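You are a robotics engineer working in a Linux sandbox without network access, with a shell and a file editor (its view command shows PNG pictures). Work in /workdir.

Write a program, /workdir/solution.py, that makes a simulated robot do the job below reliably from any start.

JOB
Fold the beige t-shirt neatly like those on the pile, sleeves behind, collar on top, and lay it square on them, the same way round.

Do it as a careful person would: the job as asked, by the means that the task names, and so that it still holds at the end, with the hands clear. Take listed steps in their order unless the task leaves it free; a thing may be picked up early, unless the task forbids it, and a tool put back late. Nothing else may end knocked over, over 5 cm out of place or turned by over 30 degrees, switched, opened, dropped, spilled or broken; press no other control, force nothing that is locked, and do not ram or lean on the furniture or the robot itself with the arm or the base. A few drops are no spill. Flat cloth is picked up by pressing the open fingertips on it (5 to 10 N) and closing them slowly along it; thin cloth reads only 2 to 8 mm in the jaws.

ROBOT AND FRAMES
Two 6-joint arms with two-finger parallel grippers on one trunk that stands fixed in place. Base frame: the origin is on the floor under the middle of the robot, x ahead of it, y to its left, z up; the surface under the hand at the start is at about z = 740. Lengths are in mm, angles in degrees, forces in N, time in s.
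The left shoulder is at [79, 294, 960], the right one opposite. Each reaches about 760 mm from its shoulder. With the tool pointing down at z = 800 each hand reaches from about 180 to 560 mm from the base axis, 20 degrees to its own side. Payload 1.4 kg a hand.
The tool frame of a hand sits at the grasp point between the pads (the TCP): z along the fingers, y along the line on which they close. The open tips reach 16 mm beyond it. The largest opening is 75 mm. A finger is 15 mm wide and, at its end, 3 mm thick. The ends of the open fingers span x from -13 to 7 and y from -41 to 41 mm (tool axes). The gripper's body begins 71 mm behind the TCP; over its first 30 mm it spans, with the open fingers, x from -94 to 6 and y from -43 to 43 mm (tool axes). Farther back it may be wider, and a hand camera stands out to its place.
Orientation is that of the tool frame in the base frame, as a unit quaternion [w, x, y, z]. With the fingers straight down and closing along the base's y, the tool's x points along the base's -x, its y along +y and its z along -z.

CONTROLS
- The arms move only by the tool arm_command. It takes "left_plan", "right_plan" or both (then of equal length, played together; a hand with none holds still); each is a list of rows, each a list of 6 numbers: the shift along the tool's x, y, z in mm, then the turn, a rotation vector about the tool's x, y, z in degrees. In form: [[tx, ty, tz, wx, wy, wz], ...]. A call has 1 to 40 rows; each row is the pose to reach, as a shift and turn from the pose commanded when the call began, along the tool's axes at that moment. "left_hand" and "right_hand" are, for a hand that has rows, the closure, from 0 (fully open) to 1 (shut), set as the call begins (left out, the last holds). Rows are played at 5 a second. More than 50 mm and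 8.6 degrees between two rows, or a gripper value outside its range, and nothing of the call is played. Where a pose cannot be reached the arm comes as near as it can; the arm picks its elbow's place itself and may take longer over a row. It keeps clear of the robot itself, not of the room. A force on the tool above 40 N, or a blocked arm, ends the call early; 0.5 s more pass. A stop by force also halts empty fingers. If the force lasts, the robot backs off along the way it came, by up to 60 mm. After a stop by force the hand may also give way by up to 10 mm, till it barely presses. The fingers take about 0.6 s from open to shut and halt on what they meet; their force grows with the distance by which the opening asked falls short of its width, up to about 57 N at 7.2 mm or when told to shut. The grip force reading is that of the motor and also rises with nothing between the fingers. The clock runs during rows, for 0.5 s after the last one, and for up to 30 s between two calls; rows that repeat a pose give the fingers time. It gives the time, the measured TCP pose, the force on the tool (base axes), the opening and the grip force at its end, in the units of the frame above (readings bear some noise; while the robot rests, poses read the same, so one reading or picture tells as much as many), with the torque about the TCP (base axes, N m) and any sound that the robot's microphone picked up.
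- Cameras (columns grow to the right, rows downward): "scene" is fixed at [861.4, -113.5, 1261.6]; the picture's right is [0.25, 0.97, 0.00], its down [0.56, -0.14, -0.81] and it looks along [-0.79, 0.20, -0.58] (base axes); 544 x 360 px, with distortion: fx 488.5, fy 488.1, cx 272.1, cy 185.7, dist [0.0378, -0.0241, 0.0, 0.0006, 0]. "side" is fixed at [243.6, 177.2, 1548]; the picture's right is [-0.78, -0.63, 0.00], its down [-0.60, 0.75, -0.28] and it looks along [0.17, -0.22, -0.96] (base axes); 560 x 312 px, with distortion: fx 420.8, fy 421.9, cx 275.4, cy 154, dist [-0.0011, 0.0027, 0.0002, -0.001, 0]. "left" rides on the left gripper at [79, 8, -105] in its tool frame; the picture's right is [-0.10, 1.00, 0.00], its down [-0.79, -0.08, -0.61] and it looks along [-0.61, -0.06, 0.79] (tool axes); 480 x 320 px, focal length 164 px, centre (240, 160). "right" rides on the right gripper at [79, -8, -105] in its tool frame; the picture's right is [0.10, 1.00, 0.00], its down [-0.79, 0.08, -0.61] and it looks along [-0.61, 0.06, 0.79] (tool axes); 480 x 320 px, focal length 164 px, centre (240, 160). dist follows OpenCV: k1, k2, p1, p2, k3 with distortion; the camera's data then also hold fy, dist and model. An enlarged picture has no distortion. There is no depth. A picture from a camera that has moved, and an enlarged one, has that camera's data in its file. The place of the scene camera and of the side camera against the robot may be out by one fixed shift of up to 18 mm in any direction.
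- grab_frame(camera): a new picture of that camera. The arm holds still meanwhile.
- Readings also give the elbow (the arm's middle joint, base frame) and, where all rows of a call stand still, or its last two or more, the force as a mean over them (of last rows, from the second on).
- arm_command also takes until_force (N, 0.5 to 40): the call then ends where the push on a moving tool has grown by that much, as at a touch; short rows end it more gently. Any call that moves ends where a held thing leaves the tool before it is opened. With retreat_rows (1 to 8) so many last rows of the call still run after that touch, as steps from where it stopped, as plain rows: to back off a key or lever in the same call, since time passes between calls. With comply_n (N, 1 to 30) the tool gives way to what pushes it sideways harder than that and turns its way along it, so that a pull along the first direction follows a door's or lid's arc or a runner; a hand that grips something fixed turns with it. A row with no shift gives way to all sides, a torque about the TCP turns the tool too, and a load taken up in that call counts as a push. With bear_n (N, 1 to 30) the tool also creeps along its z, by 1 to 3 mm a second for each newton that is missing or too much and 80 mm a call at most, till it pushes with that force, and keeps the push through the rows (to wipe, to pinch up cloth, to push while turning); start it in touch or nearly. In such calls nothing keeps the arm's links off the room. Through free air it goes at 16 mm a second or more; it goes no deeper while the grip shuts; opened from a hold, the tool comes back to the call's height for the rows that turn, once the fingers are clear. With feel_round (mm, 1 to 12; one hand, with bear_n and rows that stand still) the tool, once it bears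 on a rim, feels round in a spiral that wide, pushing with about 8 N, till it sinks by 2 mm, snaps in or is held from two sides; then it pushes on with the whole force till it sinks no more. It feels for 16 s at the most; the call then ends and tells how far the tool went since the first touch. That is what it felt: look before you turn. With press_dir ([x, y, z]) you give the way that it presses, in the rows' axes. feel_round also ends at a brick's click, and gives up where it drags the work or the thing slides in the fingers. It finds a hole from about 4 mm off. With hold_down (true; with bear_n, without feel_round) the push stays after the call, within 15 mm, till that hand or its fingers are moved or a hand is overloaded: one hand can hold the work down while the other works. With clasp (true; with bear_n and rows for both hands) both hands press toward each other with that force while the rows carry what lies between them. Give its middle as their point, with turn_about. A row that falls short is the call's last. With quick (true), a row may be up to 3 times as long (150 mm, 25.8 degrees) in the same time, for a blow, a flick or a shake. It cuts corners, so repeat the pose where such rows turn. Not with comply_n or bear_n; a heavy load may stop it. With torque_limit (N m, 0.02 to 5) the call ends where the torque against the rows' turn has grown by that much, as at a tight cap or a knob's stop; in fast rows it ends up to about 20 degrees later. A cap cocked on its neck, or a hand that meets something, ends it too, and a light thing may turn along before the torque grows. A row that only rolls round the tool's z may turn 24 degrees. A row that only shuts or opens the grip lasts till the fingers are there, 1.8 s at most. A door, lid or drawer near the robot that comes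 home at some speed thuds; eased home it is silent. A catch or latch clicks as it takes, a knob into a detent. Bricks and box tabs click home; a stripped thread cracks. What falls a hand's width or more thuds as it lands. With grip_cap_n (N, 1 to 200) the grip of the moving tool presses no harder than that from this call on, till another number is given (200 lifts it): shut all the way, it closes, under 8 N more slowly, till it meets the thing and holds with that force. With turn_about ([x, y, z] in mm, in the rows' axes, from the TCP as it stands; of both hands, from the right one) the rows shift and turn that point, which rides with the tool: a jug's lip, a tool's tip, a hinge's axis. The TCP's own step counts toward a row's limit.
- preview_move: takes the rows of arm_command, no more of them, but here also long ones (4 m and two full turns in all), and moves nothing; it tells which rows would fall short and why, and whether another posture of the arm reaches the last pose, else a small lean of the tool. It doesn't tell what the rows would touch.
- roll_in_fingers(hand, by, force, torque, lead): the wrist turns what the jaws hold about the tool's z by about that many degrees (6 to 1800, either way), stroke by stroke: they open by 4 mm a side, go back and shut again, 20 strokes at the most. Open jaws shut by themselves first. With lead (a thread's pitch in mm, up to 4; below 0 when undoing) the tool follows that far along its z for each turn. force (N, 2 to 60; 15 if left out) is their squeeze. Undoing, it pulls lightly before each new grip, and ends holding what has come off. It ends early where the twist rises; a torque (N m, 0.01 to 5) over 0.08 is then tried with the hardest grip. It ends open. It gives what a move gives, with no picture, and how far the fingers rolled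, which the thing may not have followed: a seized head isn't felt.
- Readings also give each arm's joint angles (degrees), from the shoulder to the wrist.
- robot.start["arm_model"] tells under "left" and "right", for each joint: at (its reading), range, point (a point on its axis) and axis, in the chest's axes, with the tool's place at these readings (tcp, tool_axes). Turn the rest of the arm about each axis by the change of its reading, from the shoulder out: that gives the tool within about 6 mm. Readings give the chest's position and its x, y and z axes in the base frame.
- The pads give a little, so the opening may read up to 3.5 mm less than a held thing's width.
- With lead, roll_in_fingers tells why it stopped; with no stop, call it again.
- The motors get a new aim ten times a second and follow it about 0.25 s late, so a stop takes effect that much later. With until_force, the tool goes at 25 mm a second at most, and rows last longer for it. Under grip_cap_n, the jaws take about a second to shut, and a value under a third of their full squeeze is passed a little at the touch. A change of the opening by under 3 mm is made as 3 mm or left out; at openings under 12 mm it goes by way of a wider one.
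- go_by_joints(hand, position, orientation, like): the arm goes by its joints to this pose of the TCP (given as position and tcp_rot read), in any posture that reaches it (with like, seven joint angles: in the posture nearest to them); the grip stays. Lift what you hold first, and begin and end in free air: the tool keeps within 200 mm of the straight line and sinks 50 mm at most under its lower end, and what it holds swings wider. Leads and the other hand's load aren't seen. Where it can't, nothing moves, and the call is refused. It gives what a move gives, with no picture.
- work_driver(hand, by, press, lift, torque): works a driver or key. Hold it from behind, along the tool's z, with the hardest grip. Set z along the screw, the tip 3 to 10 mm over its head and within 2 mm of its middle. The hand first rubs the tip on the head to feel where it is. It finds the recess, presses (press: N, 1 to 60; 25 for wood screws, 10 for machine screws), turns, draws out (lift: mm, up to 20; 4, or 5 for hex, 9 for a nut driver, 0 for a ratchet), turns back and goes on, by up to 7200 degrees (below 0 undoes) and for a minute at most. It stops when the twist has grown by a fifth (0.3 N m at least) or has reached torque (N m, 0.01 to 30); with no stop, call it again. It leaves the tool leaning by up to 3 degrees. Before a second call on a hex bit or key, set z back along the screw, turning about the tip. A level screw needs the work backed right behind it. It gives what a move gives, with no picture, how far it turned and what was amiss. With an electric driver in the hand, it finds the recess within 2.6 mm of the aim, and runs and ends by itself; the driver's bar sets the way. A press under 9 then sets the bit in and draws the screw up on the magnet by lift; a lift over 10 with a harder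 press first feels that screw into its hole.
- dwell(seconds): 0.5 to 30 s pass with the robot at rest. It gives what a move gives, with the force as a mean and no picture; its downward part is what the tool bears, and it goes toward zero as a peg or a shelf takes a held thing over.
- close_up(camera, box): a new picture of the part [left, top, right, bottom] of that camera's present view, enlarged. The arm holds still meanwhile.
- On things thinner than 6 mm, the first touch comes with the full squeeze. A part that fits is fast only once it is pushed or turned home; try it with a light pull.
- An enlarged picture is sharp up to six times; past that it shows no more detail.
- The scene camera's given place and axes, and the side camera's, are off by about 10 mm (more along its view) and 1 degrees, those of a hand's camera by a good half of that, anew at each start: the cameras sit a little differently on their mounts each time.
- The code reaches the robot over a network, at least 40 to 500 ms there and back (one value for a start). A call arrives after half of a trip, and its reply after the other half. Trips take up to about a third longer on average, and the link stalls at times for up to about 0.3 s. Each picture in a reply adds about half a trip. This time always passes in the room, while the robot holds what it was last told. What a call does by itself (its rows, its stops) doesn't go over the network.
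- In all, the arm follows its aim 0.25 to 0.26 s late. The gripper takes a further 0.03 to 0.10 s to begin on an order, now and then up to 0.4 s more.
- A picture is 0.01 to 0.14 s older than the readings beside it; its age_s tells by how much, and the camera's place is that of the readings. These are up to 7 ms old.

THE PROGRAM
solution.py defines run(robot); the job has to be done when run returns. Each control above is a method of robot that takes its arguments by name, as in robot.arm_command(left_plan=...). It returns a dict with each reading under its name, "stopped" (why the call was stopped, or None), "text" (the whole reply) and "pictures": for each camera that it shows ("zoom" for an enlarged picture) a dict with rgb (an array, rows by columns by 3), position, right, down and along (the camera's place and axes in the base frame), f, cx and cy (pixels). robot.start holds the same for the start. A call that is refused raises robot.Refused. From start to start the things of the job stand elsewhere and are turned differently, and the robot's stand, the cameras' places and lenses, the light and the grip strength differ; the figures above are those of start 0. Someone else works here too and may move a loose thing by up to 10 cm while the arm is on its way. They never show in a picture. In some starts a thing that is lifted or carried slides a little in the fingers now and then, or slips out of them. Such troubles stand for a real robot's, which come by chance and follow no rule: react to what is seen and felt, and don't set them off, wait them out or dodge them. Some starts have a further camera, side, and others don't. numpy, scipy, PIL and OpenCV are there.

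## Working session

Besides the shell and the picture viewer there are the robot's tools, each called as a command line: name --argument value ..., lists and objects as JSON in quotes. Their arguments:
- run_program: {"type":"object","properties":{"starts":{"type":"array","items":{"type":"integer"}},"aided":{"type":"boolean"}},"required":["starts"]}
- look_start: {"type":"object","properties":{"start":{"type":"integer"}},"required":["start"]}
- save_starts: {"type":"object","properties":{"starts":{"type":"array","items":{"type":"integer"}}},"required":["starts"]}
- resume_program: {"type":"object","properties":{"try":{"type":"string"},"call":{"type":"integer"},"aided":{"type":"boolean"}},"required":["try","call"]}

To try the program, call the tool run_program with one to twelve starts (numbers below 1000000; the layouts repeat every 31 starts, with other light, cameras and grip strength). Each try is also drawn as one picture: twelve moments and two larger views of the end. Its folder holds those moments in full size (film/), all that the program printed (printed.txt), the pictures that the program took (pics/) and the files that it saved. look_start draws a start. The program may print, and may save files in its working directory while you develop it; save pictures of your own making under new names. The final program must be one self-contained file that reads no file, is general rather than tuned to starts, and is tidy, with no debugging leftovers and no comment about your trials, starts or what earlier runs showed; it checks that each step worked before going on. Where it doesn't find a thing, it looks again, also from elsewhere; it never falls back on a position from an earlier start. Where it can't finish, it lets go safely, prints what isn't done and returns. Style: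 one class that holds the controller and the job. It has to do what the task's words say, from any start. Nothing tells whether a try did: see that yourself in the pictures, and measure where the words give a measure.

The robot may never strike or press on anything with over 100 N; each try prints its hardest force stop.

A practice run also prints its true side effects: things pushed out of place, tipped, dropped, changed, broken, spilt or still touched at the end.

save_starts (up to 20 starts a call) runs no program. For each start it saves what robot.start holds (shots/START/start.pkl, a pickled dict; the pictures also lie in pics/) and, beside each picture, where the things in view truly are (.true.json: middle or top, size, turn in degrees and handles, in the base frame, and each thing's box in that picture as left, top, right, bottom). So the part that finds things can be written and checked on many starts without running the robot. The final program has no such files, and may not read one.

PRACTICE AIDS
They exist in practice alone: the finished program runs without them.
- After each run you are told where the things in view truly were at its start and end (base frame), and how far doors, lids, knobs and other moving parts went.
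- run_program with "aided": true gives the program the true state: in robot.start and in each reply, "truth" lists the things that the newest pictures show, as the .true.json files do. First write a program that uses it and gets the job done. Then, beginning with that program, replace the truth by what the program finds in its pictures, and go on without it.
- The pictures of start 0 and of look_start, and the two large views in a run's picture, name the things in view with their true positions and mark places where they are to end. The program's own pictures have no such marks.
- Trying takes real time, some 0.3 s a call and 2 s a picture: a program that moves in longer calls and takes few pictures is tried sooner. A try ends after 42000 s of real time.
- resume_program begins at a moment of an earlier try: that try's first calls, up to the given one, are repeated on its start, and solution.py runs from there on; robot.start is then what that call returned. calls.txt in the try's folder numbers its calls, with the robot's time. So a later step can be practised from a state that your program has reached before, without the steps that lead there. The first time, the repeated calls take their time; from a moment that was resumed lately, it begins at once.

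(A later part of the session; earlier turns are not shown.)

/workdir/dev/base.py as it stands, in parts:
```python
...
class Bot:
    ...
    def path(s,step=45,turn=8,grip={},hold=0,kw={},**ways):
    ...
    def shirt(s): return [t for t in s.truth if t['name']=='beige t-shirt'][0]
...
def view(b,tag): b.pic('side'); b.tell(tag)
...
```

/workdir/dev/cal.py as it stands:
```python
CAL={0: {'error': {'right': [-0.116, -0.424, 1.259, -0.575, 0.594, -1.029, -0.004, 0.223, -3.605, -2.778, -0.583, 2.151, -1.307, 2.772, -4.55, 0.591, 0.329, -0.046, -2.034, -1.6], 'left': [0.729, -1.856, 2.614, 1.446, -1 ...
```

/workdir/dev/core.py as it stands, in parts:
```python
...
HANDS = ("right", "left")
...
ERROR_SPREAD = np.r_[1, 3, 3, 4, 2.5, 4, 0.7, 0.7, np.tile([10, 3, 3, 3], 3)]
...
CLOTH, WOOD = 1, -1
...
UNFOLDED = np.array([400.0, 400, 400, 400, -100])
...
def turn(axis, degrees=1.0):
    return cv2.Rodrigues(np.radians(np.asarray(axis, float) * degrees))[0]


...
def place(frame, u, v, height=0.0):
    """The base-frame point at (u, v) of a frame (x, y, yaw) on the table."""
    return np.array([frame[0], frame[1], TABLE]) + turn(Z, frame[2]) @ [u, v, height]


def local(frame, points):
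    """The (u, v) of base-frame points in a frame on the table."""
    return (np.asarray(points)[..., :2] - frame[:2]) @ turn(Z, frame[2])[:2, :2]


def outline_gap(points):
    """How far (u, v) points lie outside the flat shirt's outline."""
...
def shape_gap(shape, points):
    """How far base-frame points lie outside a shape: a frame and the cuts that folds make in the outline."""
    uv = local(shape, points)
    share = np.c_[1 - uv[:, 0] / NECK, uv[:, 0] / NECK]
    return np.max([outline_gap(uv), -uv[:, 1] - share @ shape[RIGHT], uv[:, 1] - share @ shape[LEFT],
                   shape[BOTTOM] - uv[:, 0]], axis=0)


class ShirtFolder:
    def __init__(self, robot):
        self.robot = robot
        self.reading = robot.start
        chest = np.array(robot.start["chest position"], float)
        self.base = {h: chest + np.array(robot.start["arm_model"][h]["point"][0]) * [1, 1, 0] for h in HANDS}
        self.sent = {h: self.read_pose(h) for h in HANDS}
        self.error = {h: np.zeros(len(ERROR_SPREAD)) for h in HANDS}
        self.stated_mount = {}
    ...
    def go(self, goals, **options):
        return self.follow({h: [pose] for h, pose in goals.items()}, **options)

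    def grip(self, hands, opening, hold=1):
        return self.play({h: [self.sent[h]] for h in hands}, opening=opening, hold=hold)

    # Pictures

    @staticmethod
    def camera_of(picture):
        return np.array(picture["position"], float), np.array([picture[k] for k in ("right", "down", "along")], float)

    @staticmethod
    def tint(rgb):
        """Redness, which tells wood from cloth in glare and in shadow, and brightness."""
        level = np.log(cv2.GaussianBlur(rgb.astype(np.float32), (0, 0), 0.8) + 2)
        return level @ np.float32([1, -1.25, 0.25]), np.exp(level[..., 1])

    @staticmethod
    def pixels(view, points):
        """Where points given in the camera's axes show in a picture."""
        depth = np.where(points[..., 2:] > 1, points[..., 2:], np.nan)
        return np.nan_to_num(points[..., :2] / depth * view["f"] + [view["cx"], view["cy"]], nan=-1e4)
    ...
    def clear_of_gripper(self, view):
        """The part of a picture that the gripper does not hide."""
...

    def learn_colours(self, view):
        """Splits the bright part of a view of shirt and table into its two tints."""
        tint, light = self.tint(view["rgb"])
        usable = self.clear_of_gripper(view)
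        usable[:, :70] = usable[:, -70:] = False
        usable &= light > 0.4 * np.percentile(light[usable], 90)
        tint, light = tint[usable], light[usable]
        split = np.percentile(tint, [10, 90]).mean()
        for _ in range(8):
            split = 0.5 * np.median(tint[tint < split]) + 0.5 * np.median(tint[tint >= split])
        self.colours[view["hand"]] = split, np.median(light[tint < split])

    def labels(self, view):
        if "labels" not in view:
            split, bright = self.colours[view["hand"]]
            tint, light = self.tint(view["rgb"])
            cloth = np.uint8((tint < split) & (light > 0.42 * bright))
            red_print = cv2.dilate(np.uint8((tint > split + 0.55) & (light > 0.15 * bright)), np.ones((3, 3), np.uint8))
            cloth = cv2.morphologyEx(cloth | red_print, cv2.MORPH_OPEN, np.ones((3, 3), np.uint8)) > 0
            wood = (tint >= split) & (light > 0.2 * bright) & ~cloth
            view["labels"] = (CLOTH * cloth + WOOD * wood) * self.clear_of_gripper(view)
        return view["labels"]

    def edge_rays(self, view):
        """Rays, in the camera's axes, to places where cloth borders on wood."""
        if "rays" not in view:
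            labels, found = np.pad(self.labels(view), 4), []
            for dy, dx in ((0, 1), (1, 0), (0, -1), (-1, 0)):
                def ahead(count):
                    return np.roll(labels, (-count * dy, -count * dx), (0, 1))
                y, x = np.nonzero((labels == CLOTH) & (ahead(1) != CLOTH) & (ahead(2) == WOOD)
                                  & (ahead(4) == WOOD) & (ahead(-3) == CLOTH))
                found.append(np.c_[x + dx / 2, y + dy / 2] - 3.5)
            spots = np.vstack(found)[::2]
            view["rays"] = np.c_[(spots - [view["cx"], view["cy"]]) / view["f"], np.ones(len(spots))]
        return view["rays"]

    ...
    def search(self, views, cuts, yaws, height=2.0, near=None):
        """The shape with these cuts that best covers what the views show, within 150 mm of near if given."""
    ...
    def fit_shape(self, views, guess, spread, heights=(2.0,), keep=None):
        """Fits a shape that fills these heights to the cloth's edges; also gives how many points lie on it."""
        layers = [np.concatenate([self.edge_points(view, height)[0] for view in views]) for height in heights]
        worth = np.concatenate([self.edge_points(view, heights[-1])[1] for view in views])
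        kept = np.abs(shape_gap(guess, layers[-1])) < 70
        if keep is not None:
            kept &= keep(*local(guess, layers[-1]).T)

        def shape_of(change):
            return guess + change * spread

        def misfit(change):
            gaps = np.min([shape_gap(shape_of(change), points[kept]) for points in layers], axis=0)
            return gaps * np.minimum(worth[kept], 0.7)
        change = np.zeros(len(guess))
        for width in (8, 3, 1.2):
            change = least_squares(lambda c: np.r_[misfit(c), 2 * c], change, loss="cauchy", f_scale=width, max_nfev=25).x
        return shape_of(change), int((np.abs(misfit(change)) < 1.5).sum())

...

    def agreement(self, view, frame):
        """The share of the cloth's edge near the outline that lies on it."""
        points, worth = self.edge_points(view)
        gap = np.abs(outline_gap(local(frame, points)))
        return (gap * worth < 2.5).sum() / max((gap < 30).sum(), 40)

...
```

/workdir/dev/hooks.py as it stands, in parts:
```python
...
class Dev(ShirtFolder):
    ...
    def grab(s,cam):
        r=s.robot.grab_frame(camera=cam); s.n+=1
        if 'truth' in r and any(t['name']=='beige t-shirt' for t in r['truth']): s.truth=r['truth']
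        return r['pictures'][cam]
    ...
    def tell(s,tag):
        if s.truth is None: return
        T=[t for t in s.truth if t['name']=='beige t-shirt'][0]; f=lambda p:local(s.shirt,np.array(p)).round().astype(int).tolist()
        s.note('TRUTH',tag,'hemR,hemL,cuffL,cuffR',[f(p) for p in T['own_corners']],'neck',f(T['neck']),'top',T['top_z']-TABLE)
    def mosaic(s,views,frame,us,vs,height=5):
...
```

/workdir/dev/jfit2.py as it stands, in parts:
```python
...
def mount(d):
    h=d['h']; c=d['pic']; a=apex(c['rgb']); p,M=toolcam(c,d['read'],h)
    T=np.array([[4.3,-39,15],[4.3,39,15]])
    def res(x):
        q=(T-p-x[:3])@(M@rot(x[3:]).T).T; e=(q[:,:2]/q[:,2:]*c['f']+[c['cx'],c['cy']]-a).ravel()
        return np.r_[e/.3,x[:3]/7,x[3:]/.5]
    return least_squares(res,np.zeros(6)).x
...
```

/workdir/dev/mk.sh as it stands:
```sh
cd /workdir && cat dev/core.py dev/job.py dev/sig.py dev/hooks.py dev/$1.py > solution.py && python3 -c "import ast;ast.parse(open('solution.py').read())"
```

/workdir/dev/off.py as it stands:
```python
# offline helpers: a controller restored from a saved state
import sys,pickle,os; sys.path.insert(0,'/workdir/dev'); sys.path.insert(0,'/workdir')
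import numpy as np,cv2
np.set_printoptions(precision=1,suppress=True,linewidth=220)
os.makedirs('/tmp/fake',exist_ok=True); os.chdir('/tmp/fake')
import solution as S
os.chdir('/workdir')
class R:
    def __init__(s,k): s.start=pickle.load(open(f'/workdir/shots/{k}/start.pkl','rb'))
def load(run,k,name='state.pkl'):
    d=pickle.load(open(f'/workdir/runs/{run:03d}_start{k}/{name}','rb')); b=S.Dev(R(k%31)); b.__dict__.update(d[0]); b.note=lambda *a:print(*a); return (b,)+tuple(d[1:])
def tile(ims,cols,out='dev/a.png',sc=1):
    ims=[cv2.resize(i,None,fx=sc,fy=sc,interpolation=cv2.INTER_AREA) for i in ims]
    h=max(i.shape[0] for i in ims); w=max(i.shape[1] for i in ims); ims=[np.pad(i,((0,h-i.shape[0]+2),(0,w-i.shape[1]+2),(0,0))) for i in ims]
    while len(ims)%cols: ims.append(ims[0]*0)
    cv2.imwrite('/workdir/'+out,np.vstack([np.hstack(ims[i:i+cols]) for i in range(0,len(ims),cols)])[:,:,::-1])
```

View /workdir/dev/a.png

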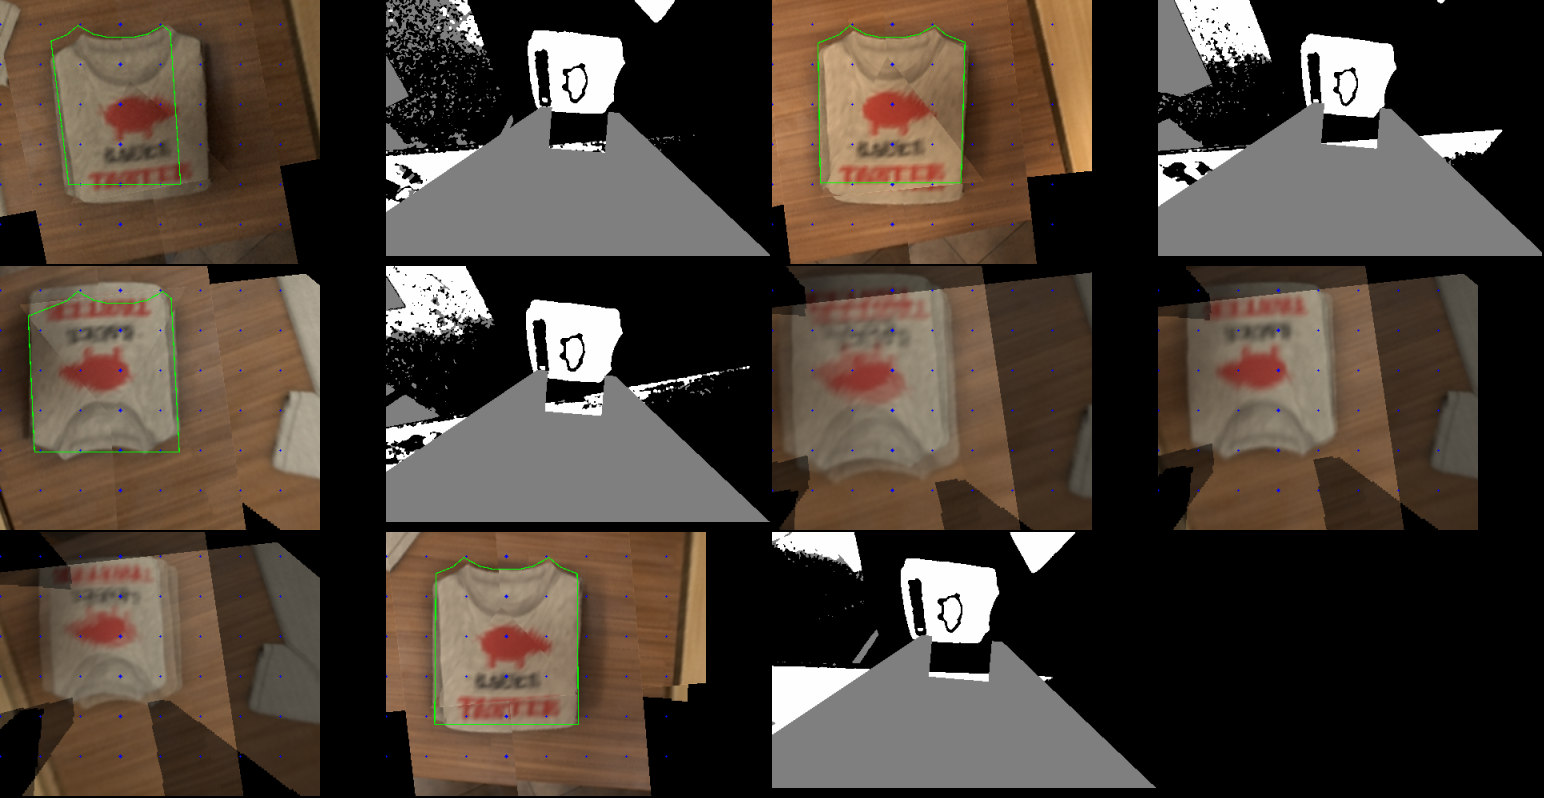

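```bash
cd /workdir; python3 - <<'E'
import sys,time; sys.path.insert(0,'dev')
from off import *
for k in [0,9,22,27]:
    b,V,P,T=load(11,k); v=P[3]; L=np.log(cv2.GaussianBlur(v['rgb'].astype(np.float32),(0,0),.8)+2); rg=L[...,0]-L[...,1]; gb=L[...,1]-L[...,2]
    t,l=b.tint(v['rgb']); 
    box=np.zeros(t.shape,bool); box[5:110,215:300]=1; w=np.zeros(t.shape,bool); w[5:100,140:180]=1
    print(k,'cloth',[np.percentile(x[box&(t<.08)],[5,50,95]).round(2).tolist() for x in(rg,gb)],'print',[np.percentile(x[box&(t>.25)],[5,50,95]).round(2).tolist() for x in(rg,gb)],'wood',[np.percentile(x[w],[5,50,95]).round(2).tolist() for x in(rg,gb)])
b,V,P,T=load(11,22); F=np.array([473,-506,15.3]); ims=[]
for hgt in (-60,-30,0,30,60):
    ims.append(np.vstack([b.mosaic([P[i]],F,np.arange(200,100,-1.),np.arange(-50,-330,-1.),hgt) for i in (2,3,5,0)]))
tile(ims,5)
E
```

```text
0 cloth [[0.09, 0.11, 0.13], [0.19, 0.21, 0.23]] print [[0.33, 0.58, 1.0], [0.19, 0.22, 0.27]] wood [[0.38, 0.41, 0.45], [0.47, 0.56, 0.66]]Traceback (most recent call last):
  File "<stdin>", line 7, in <module>
    return _quantile_unchecked(
        a, q, axis, out, overwrite_input, method, keepdims, weights)
    return _ureduce(a,
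                    func=_quantile_ureduce_func,
    ...<5 lines>...
                    overwrite_input=overwrite_input,
                    method=method)
    r = func(a, **kwargs)
    result = _quantile(arr,
                       quantiles=q,
    ...<2 lines>...
                       out=out,
                       weights=wgt)
    slices_having_nans = np.isnan(arr[-1, ...])
                                  ~~~^^^^^^^^^
IndexError: index -1 is out of bounds for axis 0 with size 0
```

View /workdir/dev/a.png

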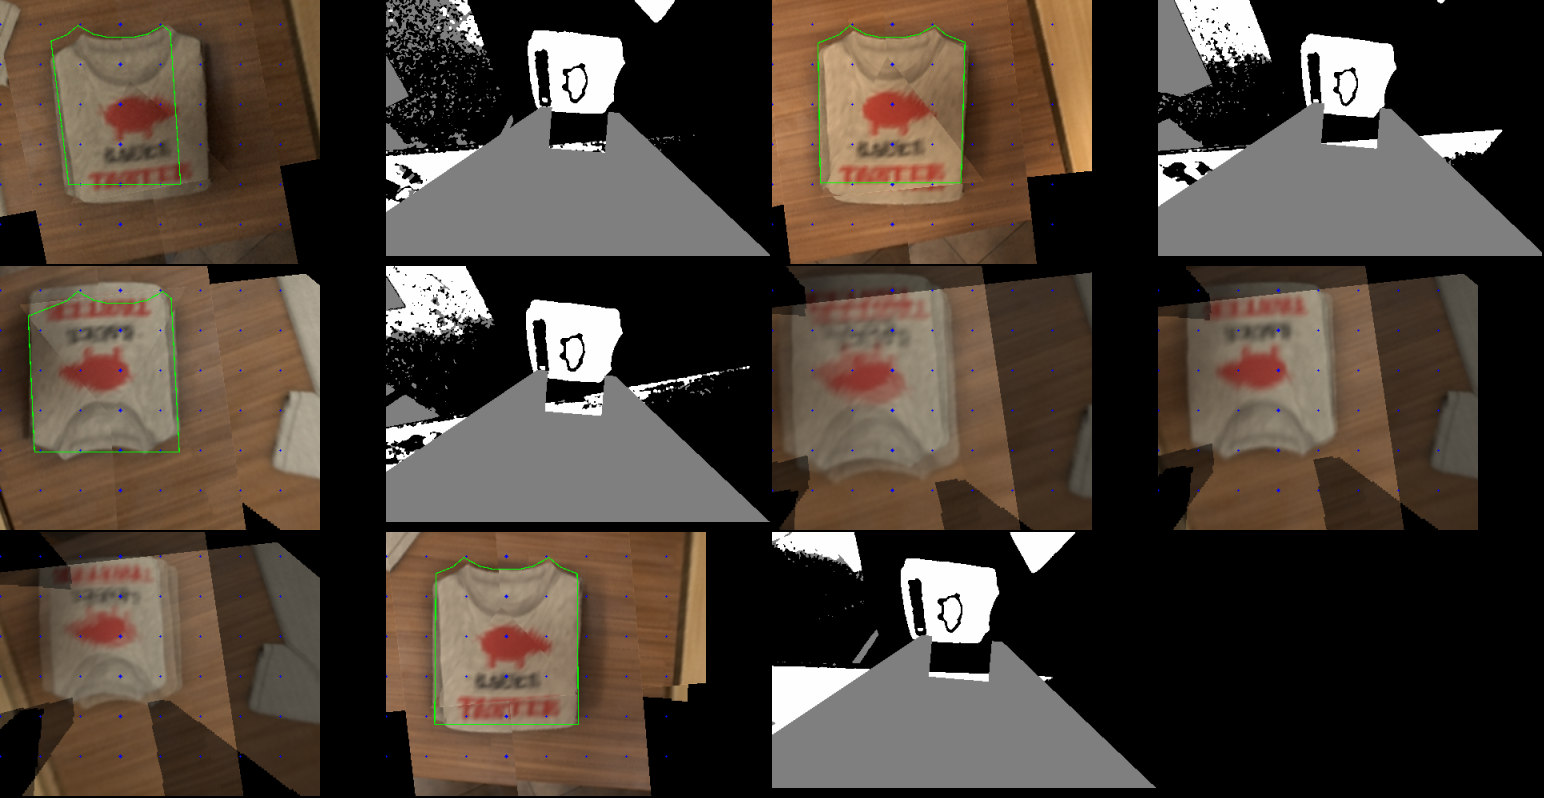

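```bash
cd /workdir; python3 - <<'E'
s=open('dev/core.py').read()
a=s.index('    @staticmethod\n    def tint'); b=s.index('    @staticmethod\n    def pixels')
s=s[:a]+'''    @staticmethod
    def shades(rgb):
        """Per pixel: a tint that tells wood from cloth in glare and shadow, brightness, redness and yellowness."""
        red, green, blue = np.log(cv2.GaussianBlur(rgb.astype(np.float32), (0, 0), 0.8) + 2).transpose(2, 0, 1)
        return np.array([red - 1.25 * green + 0.25 * blue, np.exp(green), red - green, green - blue])

'''+s[b:]
a=s.index('    def learn_colours'); b=s.index('    def edge_rays')
s=s[:a]+'''    def learn_colours(self, view):
        """Splits the bright part of a view of shirt and table into its two tints."""
        shades, usable = self.shades(view["rgb"]), self.clear_of_gripper(view)
        usable[:, :70] = usable[:, -70:] = False
        shades = shades[:, usable & (shades[1] > 0.4 * np.percentile(shades[1][usable], 90))]
        tint = shades[0]
        split = np.percentile(tint, [10, 90]).mean()
        for _ in range(8):
            split = 0.5 * np.median(tint[tint < split]) + 0.5 * np.median(tint[tint >= split])
        self.colours[view["hand"]] = split, *np.median(shades[1:, tint < split], axis=1)

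    def labels(self, view):
        if "labels" not in view:
            split, bright, cloth_red, cloth_yellow = self.colours[view["hand"]]
            tint, light, red, yellow = self.shades(view["rgb"])
            red, yellow, square = red - cloth_red, yellow - cloth_yellow, np.ones((3, 3), np.uint8)
            printed = np.uint8((red > 0.17) & (yellow < 0.25 * red) & (light > 0.2 * bright))
            printed = cv2.dilate(cv2.morphologyEx(printed, cv2.MORPH_OPEN, square), square, iterations=2)
            cloth = cv2.morphologyEx((tint < split) & (light > 0.42 * bright) | printed, cv2.MORPH_OPEN, square) > 0
            wood = (tint >= split) & (light > 0.2 * bright) & ~cloth
            view["labels"] = (CLOTH * cloth + WOOD * wood) * self.clear_of_gripper(view)
        return view["labels"]

'''+s[b:]
s=s.replace('''class ShirtFolder:''','''def robust_fit(misfit, start, spread, widths, expected=None):
    """Gauss-Newton steps that heed misfits of about each width in turn and keep near the expected values."""
    state, expected = start, start if expected is None else expected
    free = np.eye(len(start))[spread > 0] * spread
    for width in widths:
        now = misfit(state)
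        slopes = np.array([misfit(state + 0.002 * step) - now for step in free]).T / 0.002
        weight = 0.4 / (1 + (now / width) ** 2) ** 0.75 / np.sqrt(width) * (np.abs(slopes / spread[spread > 0]).max(1) < 100)
        state = state - np.linalg.lstsq(np.vstack([slopes * weight[:, None], np.eye(len(free))]), np.r_[
            now * weight, (state - expected)[spread > 0] / spread[spread > 0]], rcond=None)[0] @ free
    return state


class ShirtFolder:''')
a=s.index('        def shape_of(change)'); b=s.index('    def agreement')
s=s[:a]+'''        def misfit(shape):
            return np.min([shape_gap(shape, points[kept]) for points in layers], axis=0) * np.minimum(worth[kept], 0.7)
        shape = robust_fit(misfit, guess, np.array(spread, float), (12, 8, 5, 3, 2, 2, 1.5, 1.5))
        return shape, int((np.abs(misfit(shape)) < 1.5).sum())

    def fit_errors(self, views):
        """Fits the shirt's frame and both arms' errors to the outline in all views."""
        def misfit(values):
            self.shirt, self.error = np.r_[values[:3], UNFOLDED], dict(zip(HANDS, np.split(values[3:], 2)))
            return np.concatenate([outline_gap(local(self.shirt, points)) * worth
                                   for points, worth in map(self.edge_points, views)])
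        start = np.r_[self.shirt[:3], self.error["right"], self.error["left"]]
        misfit(robust_fit(misfit, start, np.r_[200, 200, 50, ERROR_SPREAD, ERROR_SPREAD], (12, 8, 5, 3, 2, 1.5, 1, 1),
                          start * (np.arange(len(start)) < 3)))

'''+s[b:]
s=s.replace('''local(guess, layers[-1]).T)

        def''','''local(guess, layers[-1]).T)

        def''')
open('dev/core.py','w').write(s)
E
sh dev/mk.sh e8; cat > dev/t3.py <<'E'
import sys,time; sys.path.insert(0,'dev')
from off import *
ims=[]; CAL={}
for k in [0,1,3,5,6,9,15,16,22,23,25,27]:
    b,V,P,T=load(11,k); t=time.time()
    for v in P+V: v.pop('labels',0); v.pop('rays',0)
    b.learn_colours(V[0]); b.learn_colours(V[5]); old=b.shirt.copy()
    b.shirt=np.r_[b.shirt,S.UNFOLDED]; b.fit_errors(V)
    CAL[k]=dict(error={h:np.round(e,3).tolist() for h,e in b.error.items()},mount={h:[np.round(m[0],3).tolist(),np.round(m[1],6).tolist()] for h,m in b.mount.items()},colours={h:[round(float(x),3) for x in c] for h,c in b.colours.items()},shirt=np.round(b.shirt,2).tolist())
    g=b.search(P[:2],S.FOLDED,range(-90,90,8),36)
    g2=np.r_[S.place(g,219+448,0)[:2],g[2]+180,S.FOLDED]
    f,n=b.fit_shape(P[2:5],g,[30,30,10,1,1,1,1,3],(10,36))
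    f2,n2=b.fit_shape(P[2:5],g2,[30,30,10,1,1,1,1,3],(10,36))
    tr=[t for t in T if t['name'].startswith('folded')][0]
    Ts=[t for t in T if t['name']=='beige t-shirt'][0]; c=np.array(Ts['own_corners'])[:2,:2]; F=np.r_[c.mean(0),15.3]
    mid=S.place(f,(f[7]+448.5)/2,(f[5:7].mean()-f[3:5].mean())/2)
    print(k,b.shirt[:3]-old,g[2],f[2:],n,n2,'rel shirt',S.local(b.shirt,mid)-S.local(F,np.array(tr['centre'])),round(f[2]-b.shirt[2]-(tr['yaw']+90-15.3),1),round(time.time()-t,1))
    if k in (0,9,22,25):
        us,vs=np.arange(480,180,-1.),np.arange(150,-150,-1.)
        im=b.mosaic(P[2:5],f,us,vs,40); G=S.place(f,0,0)+np.dstack(np.meshgrid(us,vs,indexing='ij'))@S.turn(S.Z,f[2]).T[:2]
        im[np.abs(S.shape_gap(f,G.reshape(-1,3)).reshape(im.shape[:2]))<.6]=(0,255,0); ims.append(im)
b,V,P,T=load(11,22); F=np.array([473,-506,15.3])
for hgt in (-40,0,40,80):
    ims.append(np.vstack([b.mosaic([P[i]],F,np.arange(200,125,-1.),np.arange(-50,-350,-1.),hgt) for i in (2,3,5,0)]))
tile(ims,4); open('dev/cal.py','w').write('CAL='+repr(CAL)+'\n')
E
python3 dev/t3.py
```

```text
0 [2.8 3.8 0.3] 14.0 [ 12.2  93.8  92.8  93.7  93.1 227.3] 278 233 rel shirt [-0.5  7.2] 1.3 4.6
1 [ 3.3  4.8 -0. ] 6.0 [  6.7  93.5  92.8  93.5  92.6 227.3] 301 259 rel shirt [-3.5 12.6] -0.4 4.6
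3 [2.7 5.1 0.2] 14.0 [ 10.6  93.5  92.2  93.5  92.3 229.4] 370 268 rel shirt [0.3 7.7] 0.7 4.9
5 [4.9 4.1 0.3] 14.0 [ 18.3  93.7  92.7  93.5  92.6 226.7] 395 317 rel shirt [1.6 1.1] 0.5 4.5
6 [4.3 5.1 0.1] -2.0 [  2.   93.4  92.3  93.4  92.  231.6] 325 262 rel shirt [ 1.3 12.7] -1.0 4.7
9 [1.4 4.  0.5] 6.0 [  2.9  93.3  92.1  93.3  91.9 222.8] 384 315 rel shirt [-10.5   6.1] -2.1 4.8
15 [1.6 1.  0.1] 30.0 [ 30.9  93.8  92.6  93.7  92.8 228. ] 317 255 rel shirt [-3.   5.8] 2.0 4.4
16 [3.7 3.3 0.2] 6.0 [  6.7  93.6  92.4  93.5  92.4 228.9] 364 292 rel shirt [-2.7 10. ] 0.8 4.7
22 [5.3 3.9 0.4] -2.0 [  0.1  93.3  91.9  93.2  91.8 224. ] 462 402 rel shirt [1.8 4.9] 1.3 4.6
23 [2.  4.1 0.1] -10.0 [ -8.8  93.8  93.2  93.7  93.1 228. ] 397 312 rel shirt [-1.5  5.4] 1.0 4.6
25 [2.2 4.8 0.1] 14.0 [ 19.5  93.3  91.8  93.3  91.6 227.6] 325 271 rel shirt [-4.1  8.1] -0.7 5.1
27 [2.  3.4 0.1] 6.0 [  4.1  93.8  92.8  93.7  92.8 229.3] 360 294 rel shirt [0.1 8.1] 0.2 4.8
```

```bash
cd /workdir; sed -i 's/0\.002 \* step/1e-5 * step/; s/\.T \/ 0\.002/.T \/ 1e-5/' dev/core.py; sh dev/mk.sh e8; python3 dev/t3.py
```

```text
0 [ 0.2 -0.9 -0.1] 14.0 [ 11.7  93.8  92.8  93.7  93.1 227.3] 276 238 rel shirt [-0.4  7.4] 1.2 4.7
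1 [ 0.6 -0.5 -0.2] 6.0 [  6.6  93.5  92.8  93.5  92.7 227.4] 301 260 rel shirt [-3.5 12.7] -0.4 4.6
3 [ 0.4 -1.7 -0.2] 6.0 [  9.2  93.4  92.1  93.4  91.9 229.4] 388 302 rel shirt [0.5 9.1] -0.2 4.9
5 [ 0.6 -0.4  0. ] 14.0 [ 18.   93.7  92.6  93.5  92.6 226.7] 395 316 rel shirt [1.6 1.2] 0.5 4.6
6 [-1.3 -0.6 -0.2] -2.0 [  1.7  93.4  92.3  93.4  92.  231.6] 330 264 rel shirt [ 1.4 12.9] -1.1 4.8
9 [-0.4 -1.1  0.1] 6.0 [  2.6  93.2  92.1  93.3  91.8 222.8] 382 314 rel shirt [-10.7   6.1] -2.1 4.9
15 [-0.4 -1.2 -0.1] 30.0 [ 30.7  93.8  92.6  93.7  92.8 228. ] 317 257 rel shirt [-3.1  5.8] 2.0 4.5
16 [-0.7 -0.9 -0.1] 6.0 [  6.4  93.6  92.4  93.5  92.4 228.9] 363 291 rel shirt [-2.7 10.1] 0.8 4.6
22 [ 0.2 -0.2  0. ] -2.0 [ -0.3  93.3  91.9  93.2  91.8 224. ] 464 399 rel shirt [1.8 4.9] 1.3 4.5
23 [-1.5 -0.4 -0.2] -10.0 [ -9.2  93.8  93.2  93.7  93.1 228. ] 396 310 rel shirt [-1.5  5.4] 1.0 4.6
25 [-0.2 -0.7 -0.2] 14.0 [ 19.2  93.3  91.8  93.3  91.6 227.6] 325 273 rel shirt [-4.1  8.2] -0.7 5.0
27 [ 0.3  0.5 -0.1] 6.0 [  3.9  93.8  92.8  93.7  92.8 229.3] 360 293 rel shirt [0.1 8.1] 0.2 4.8
```

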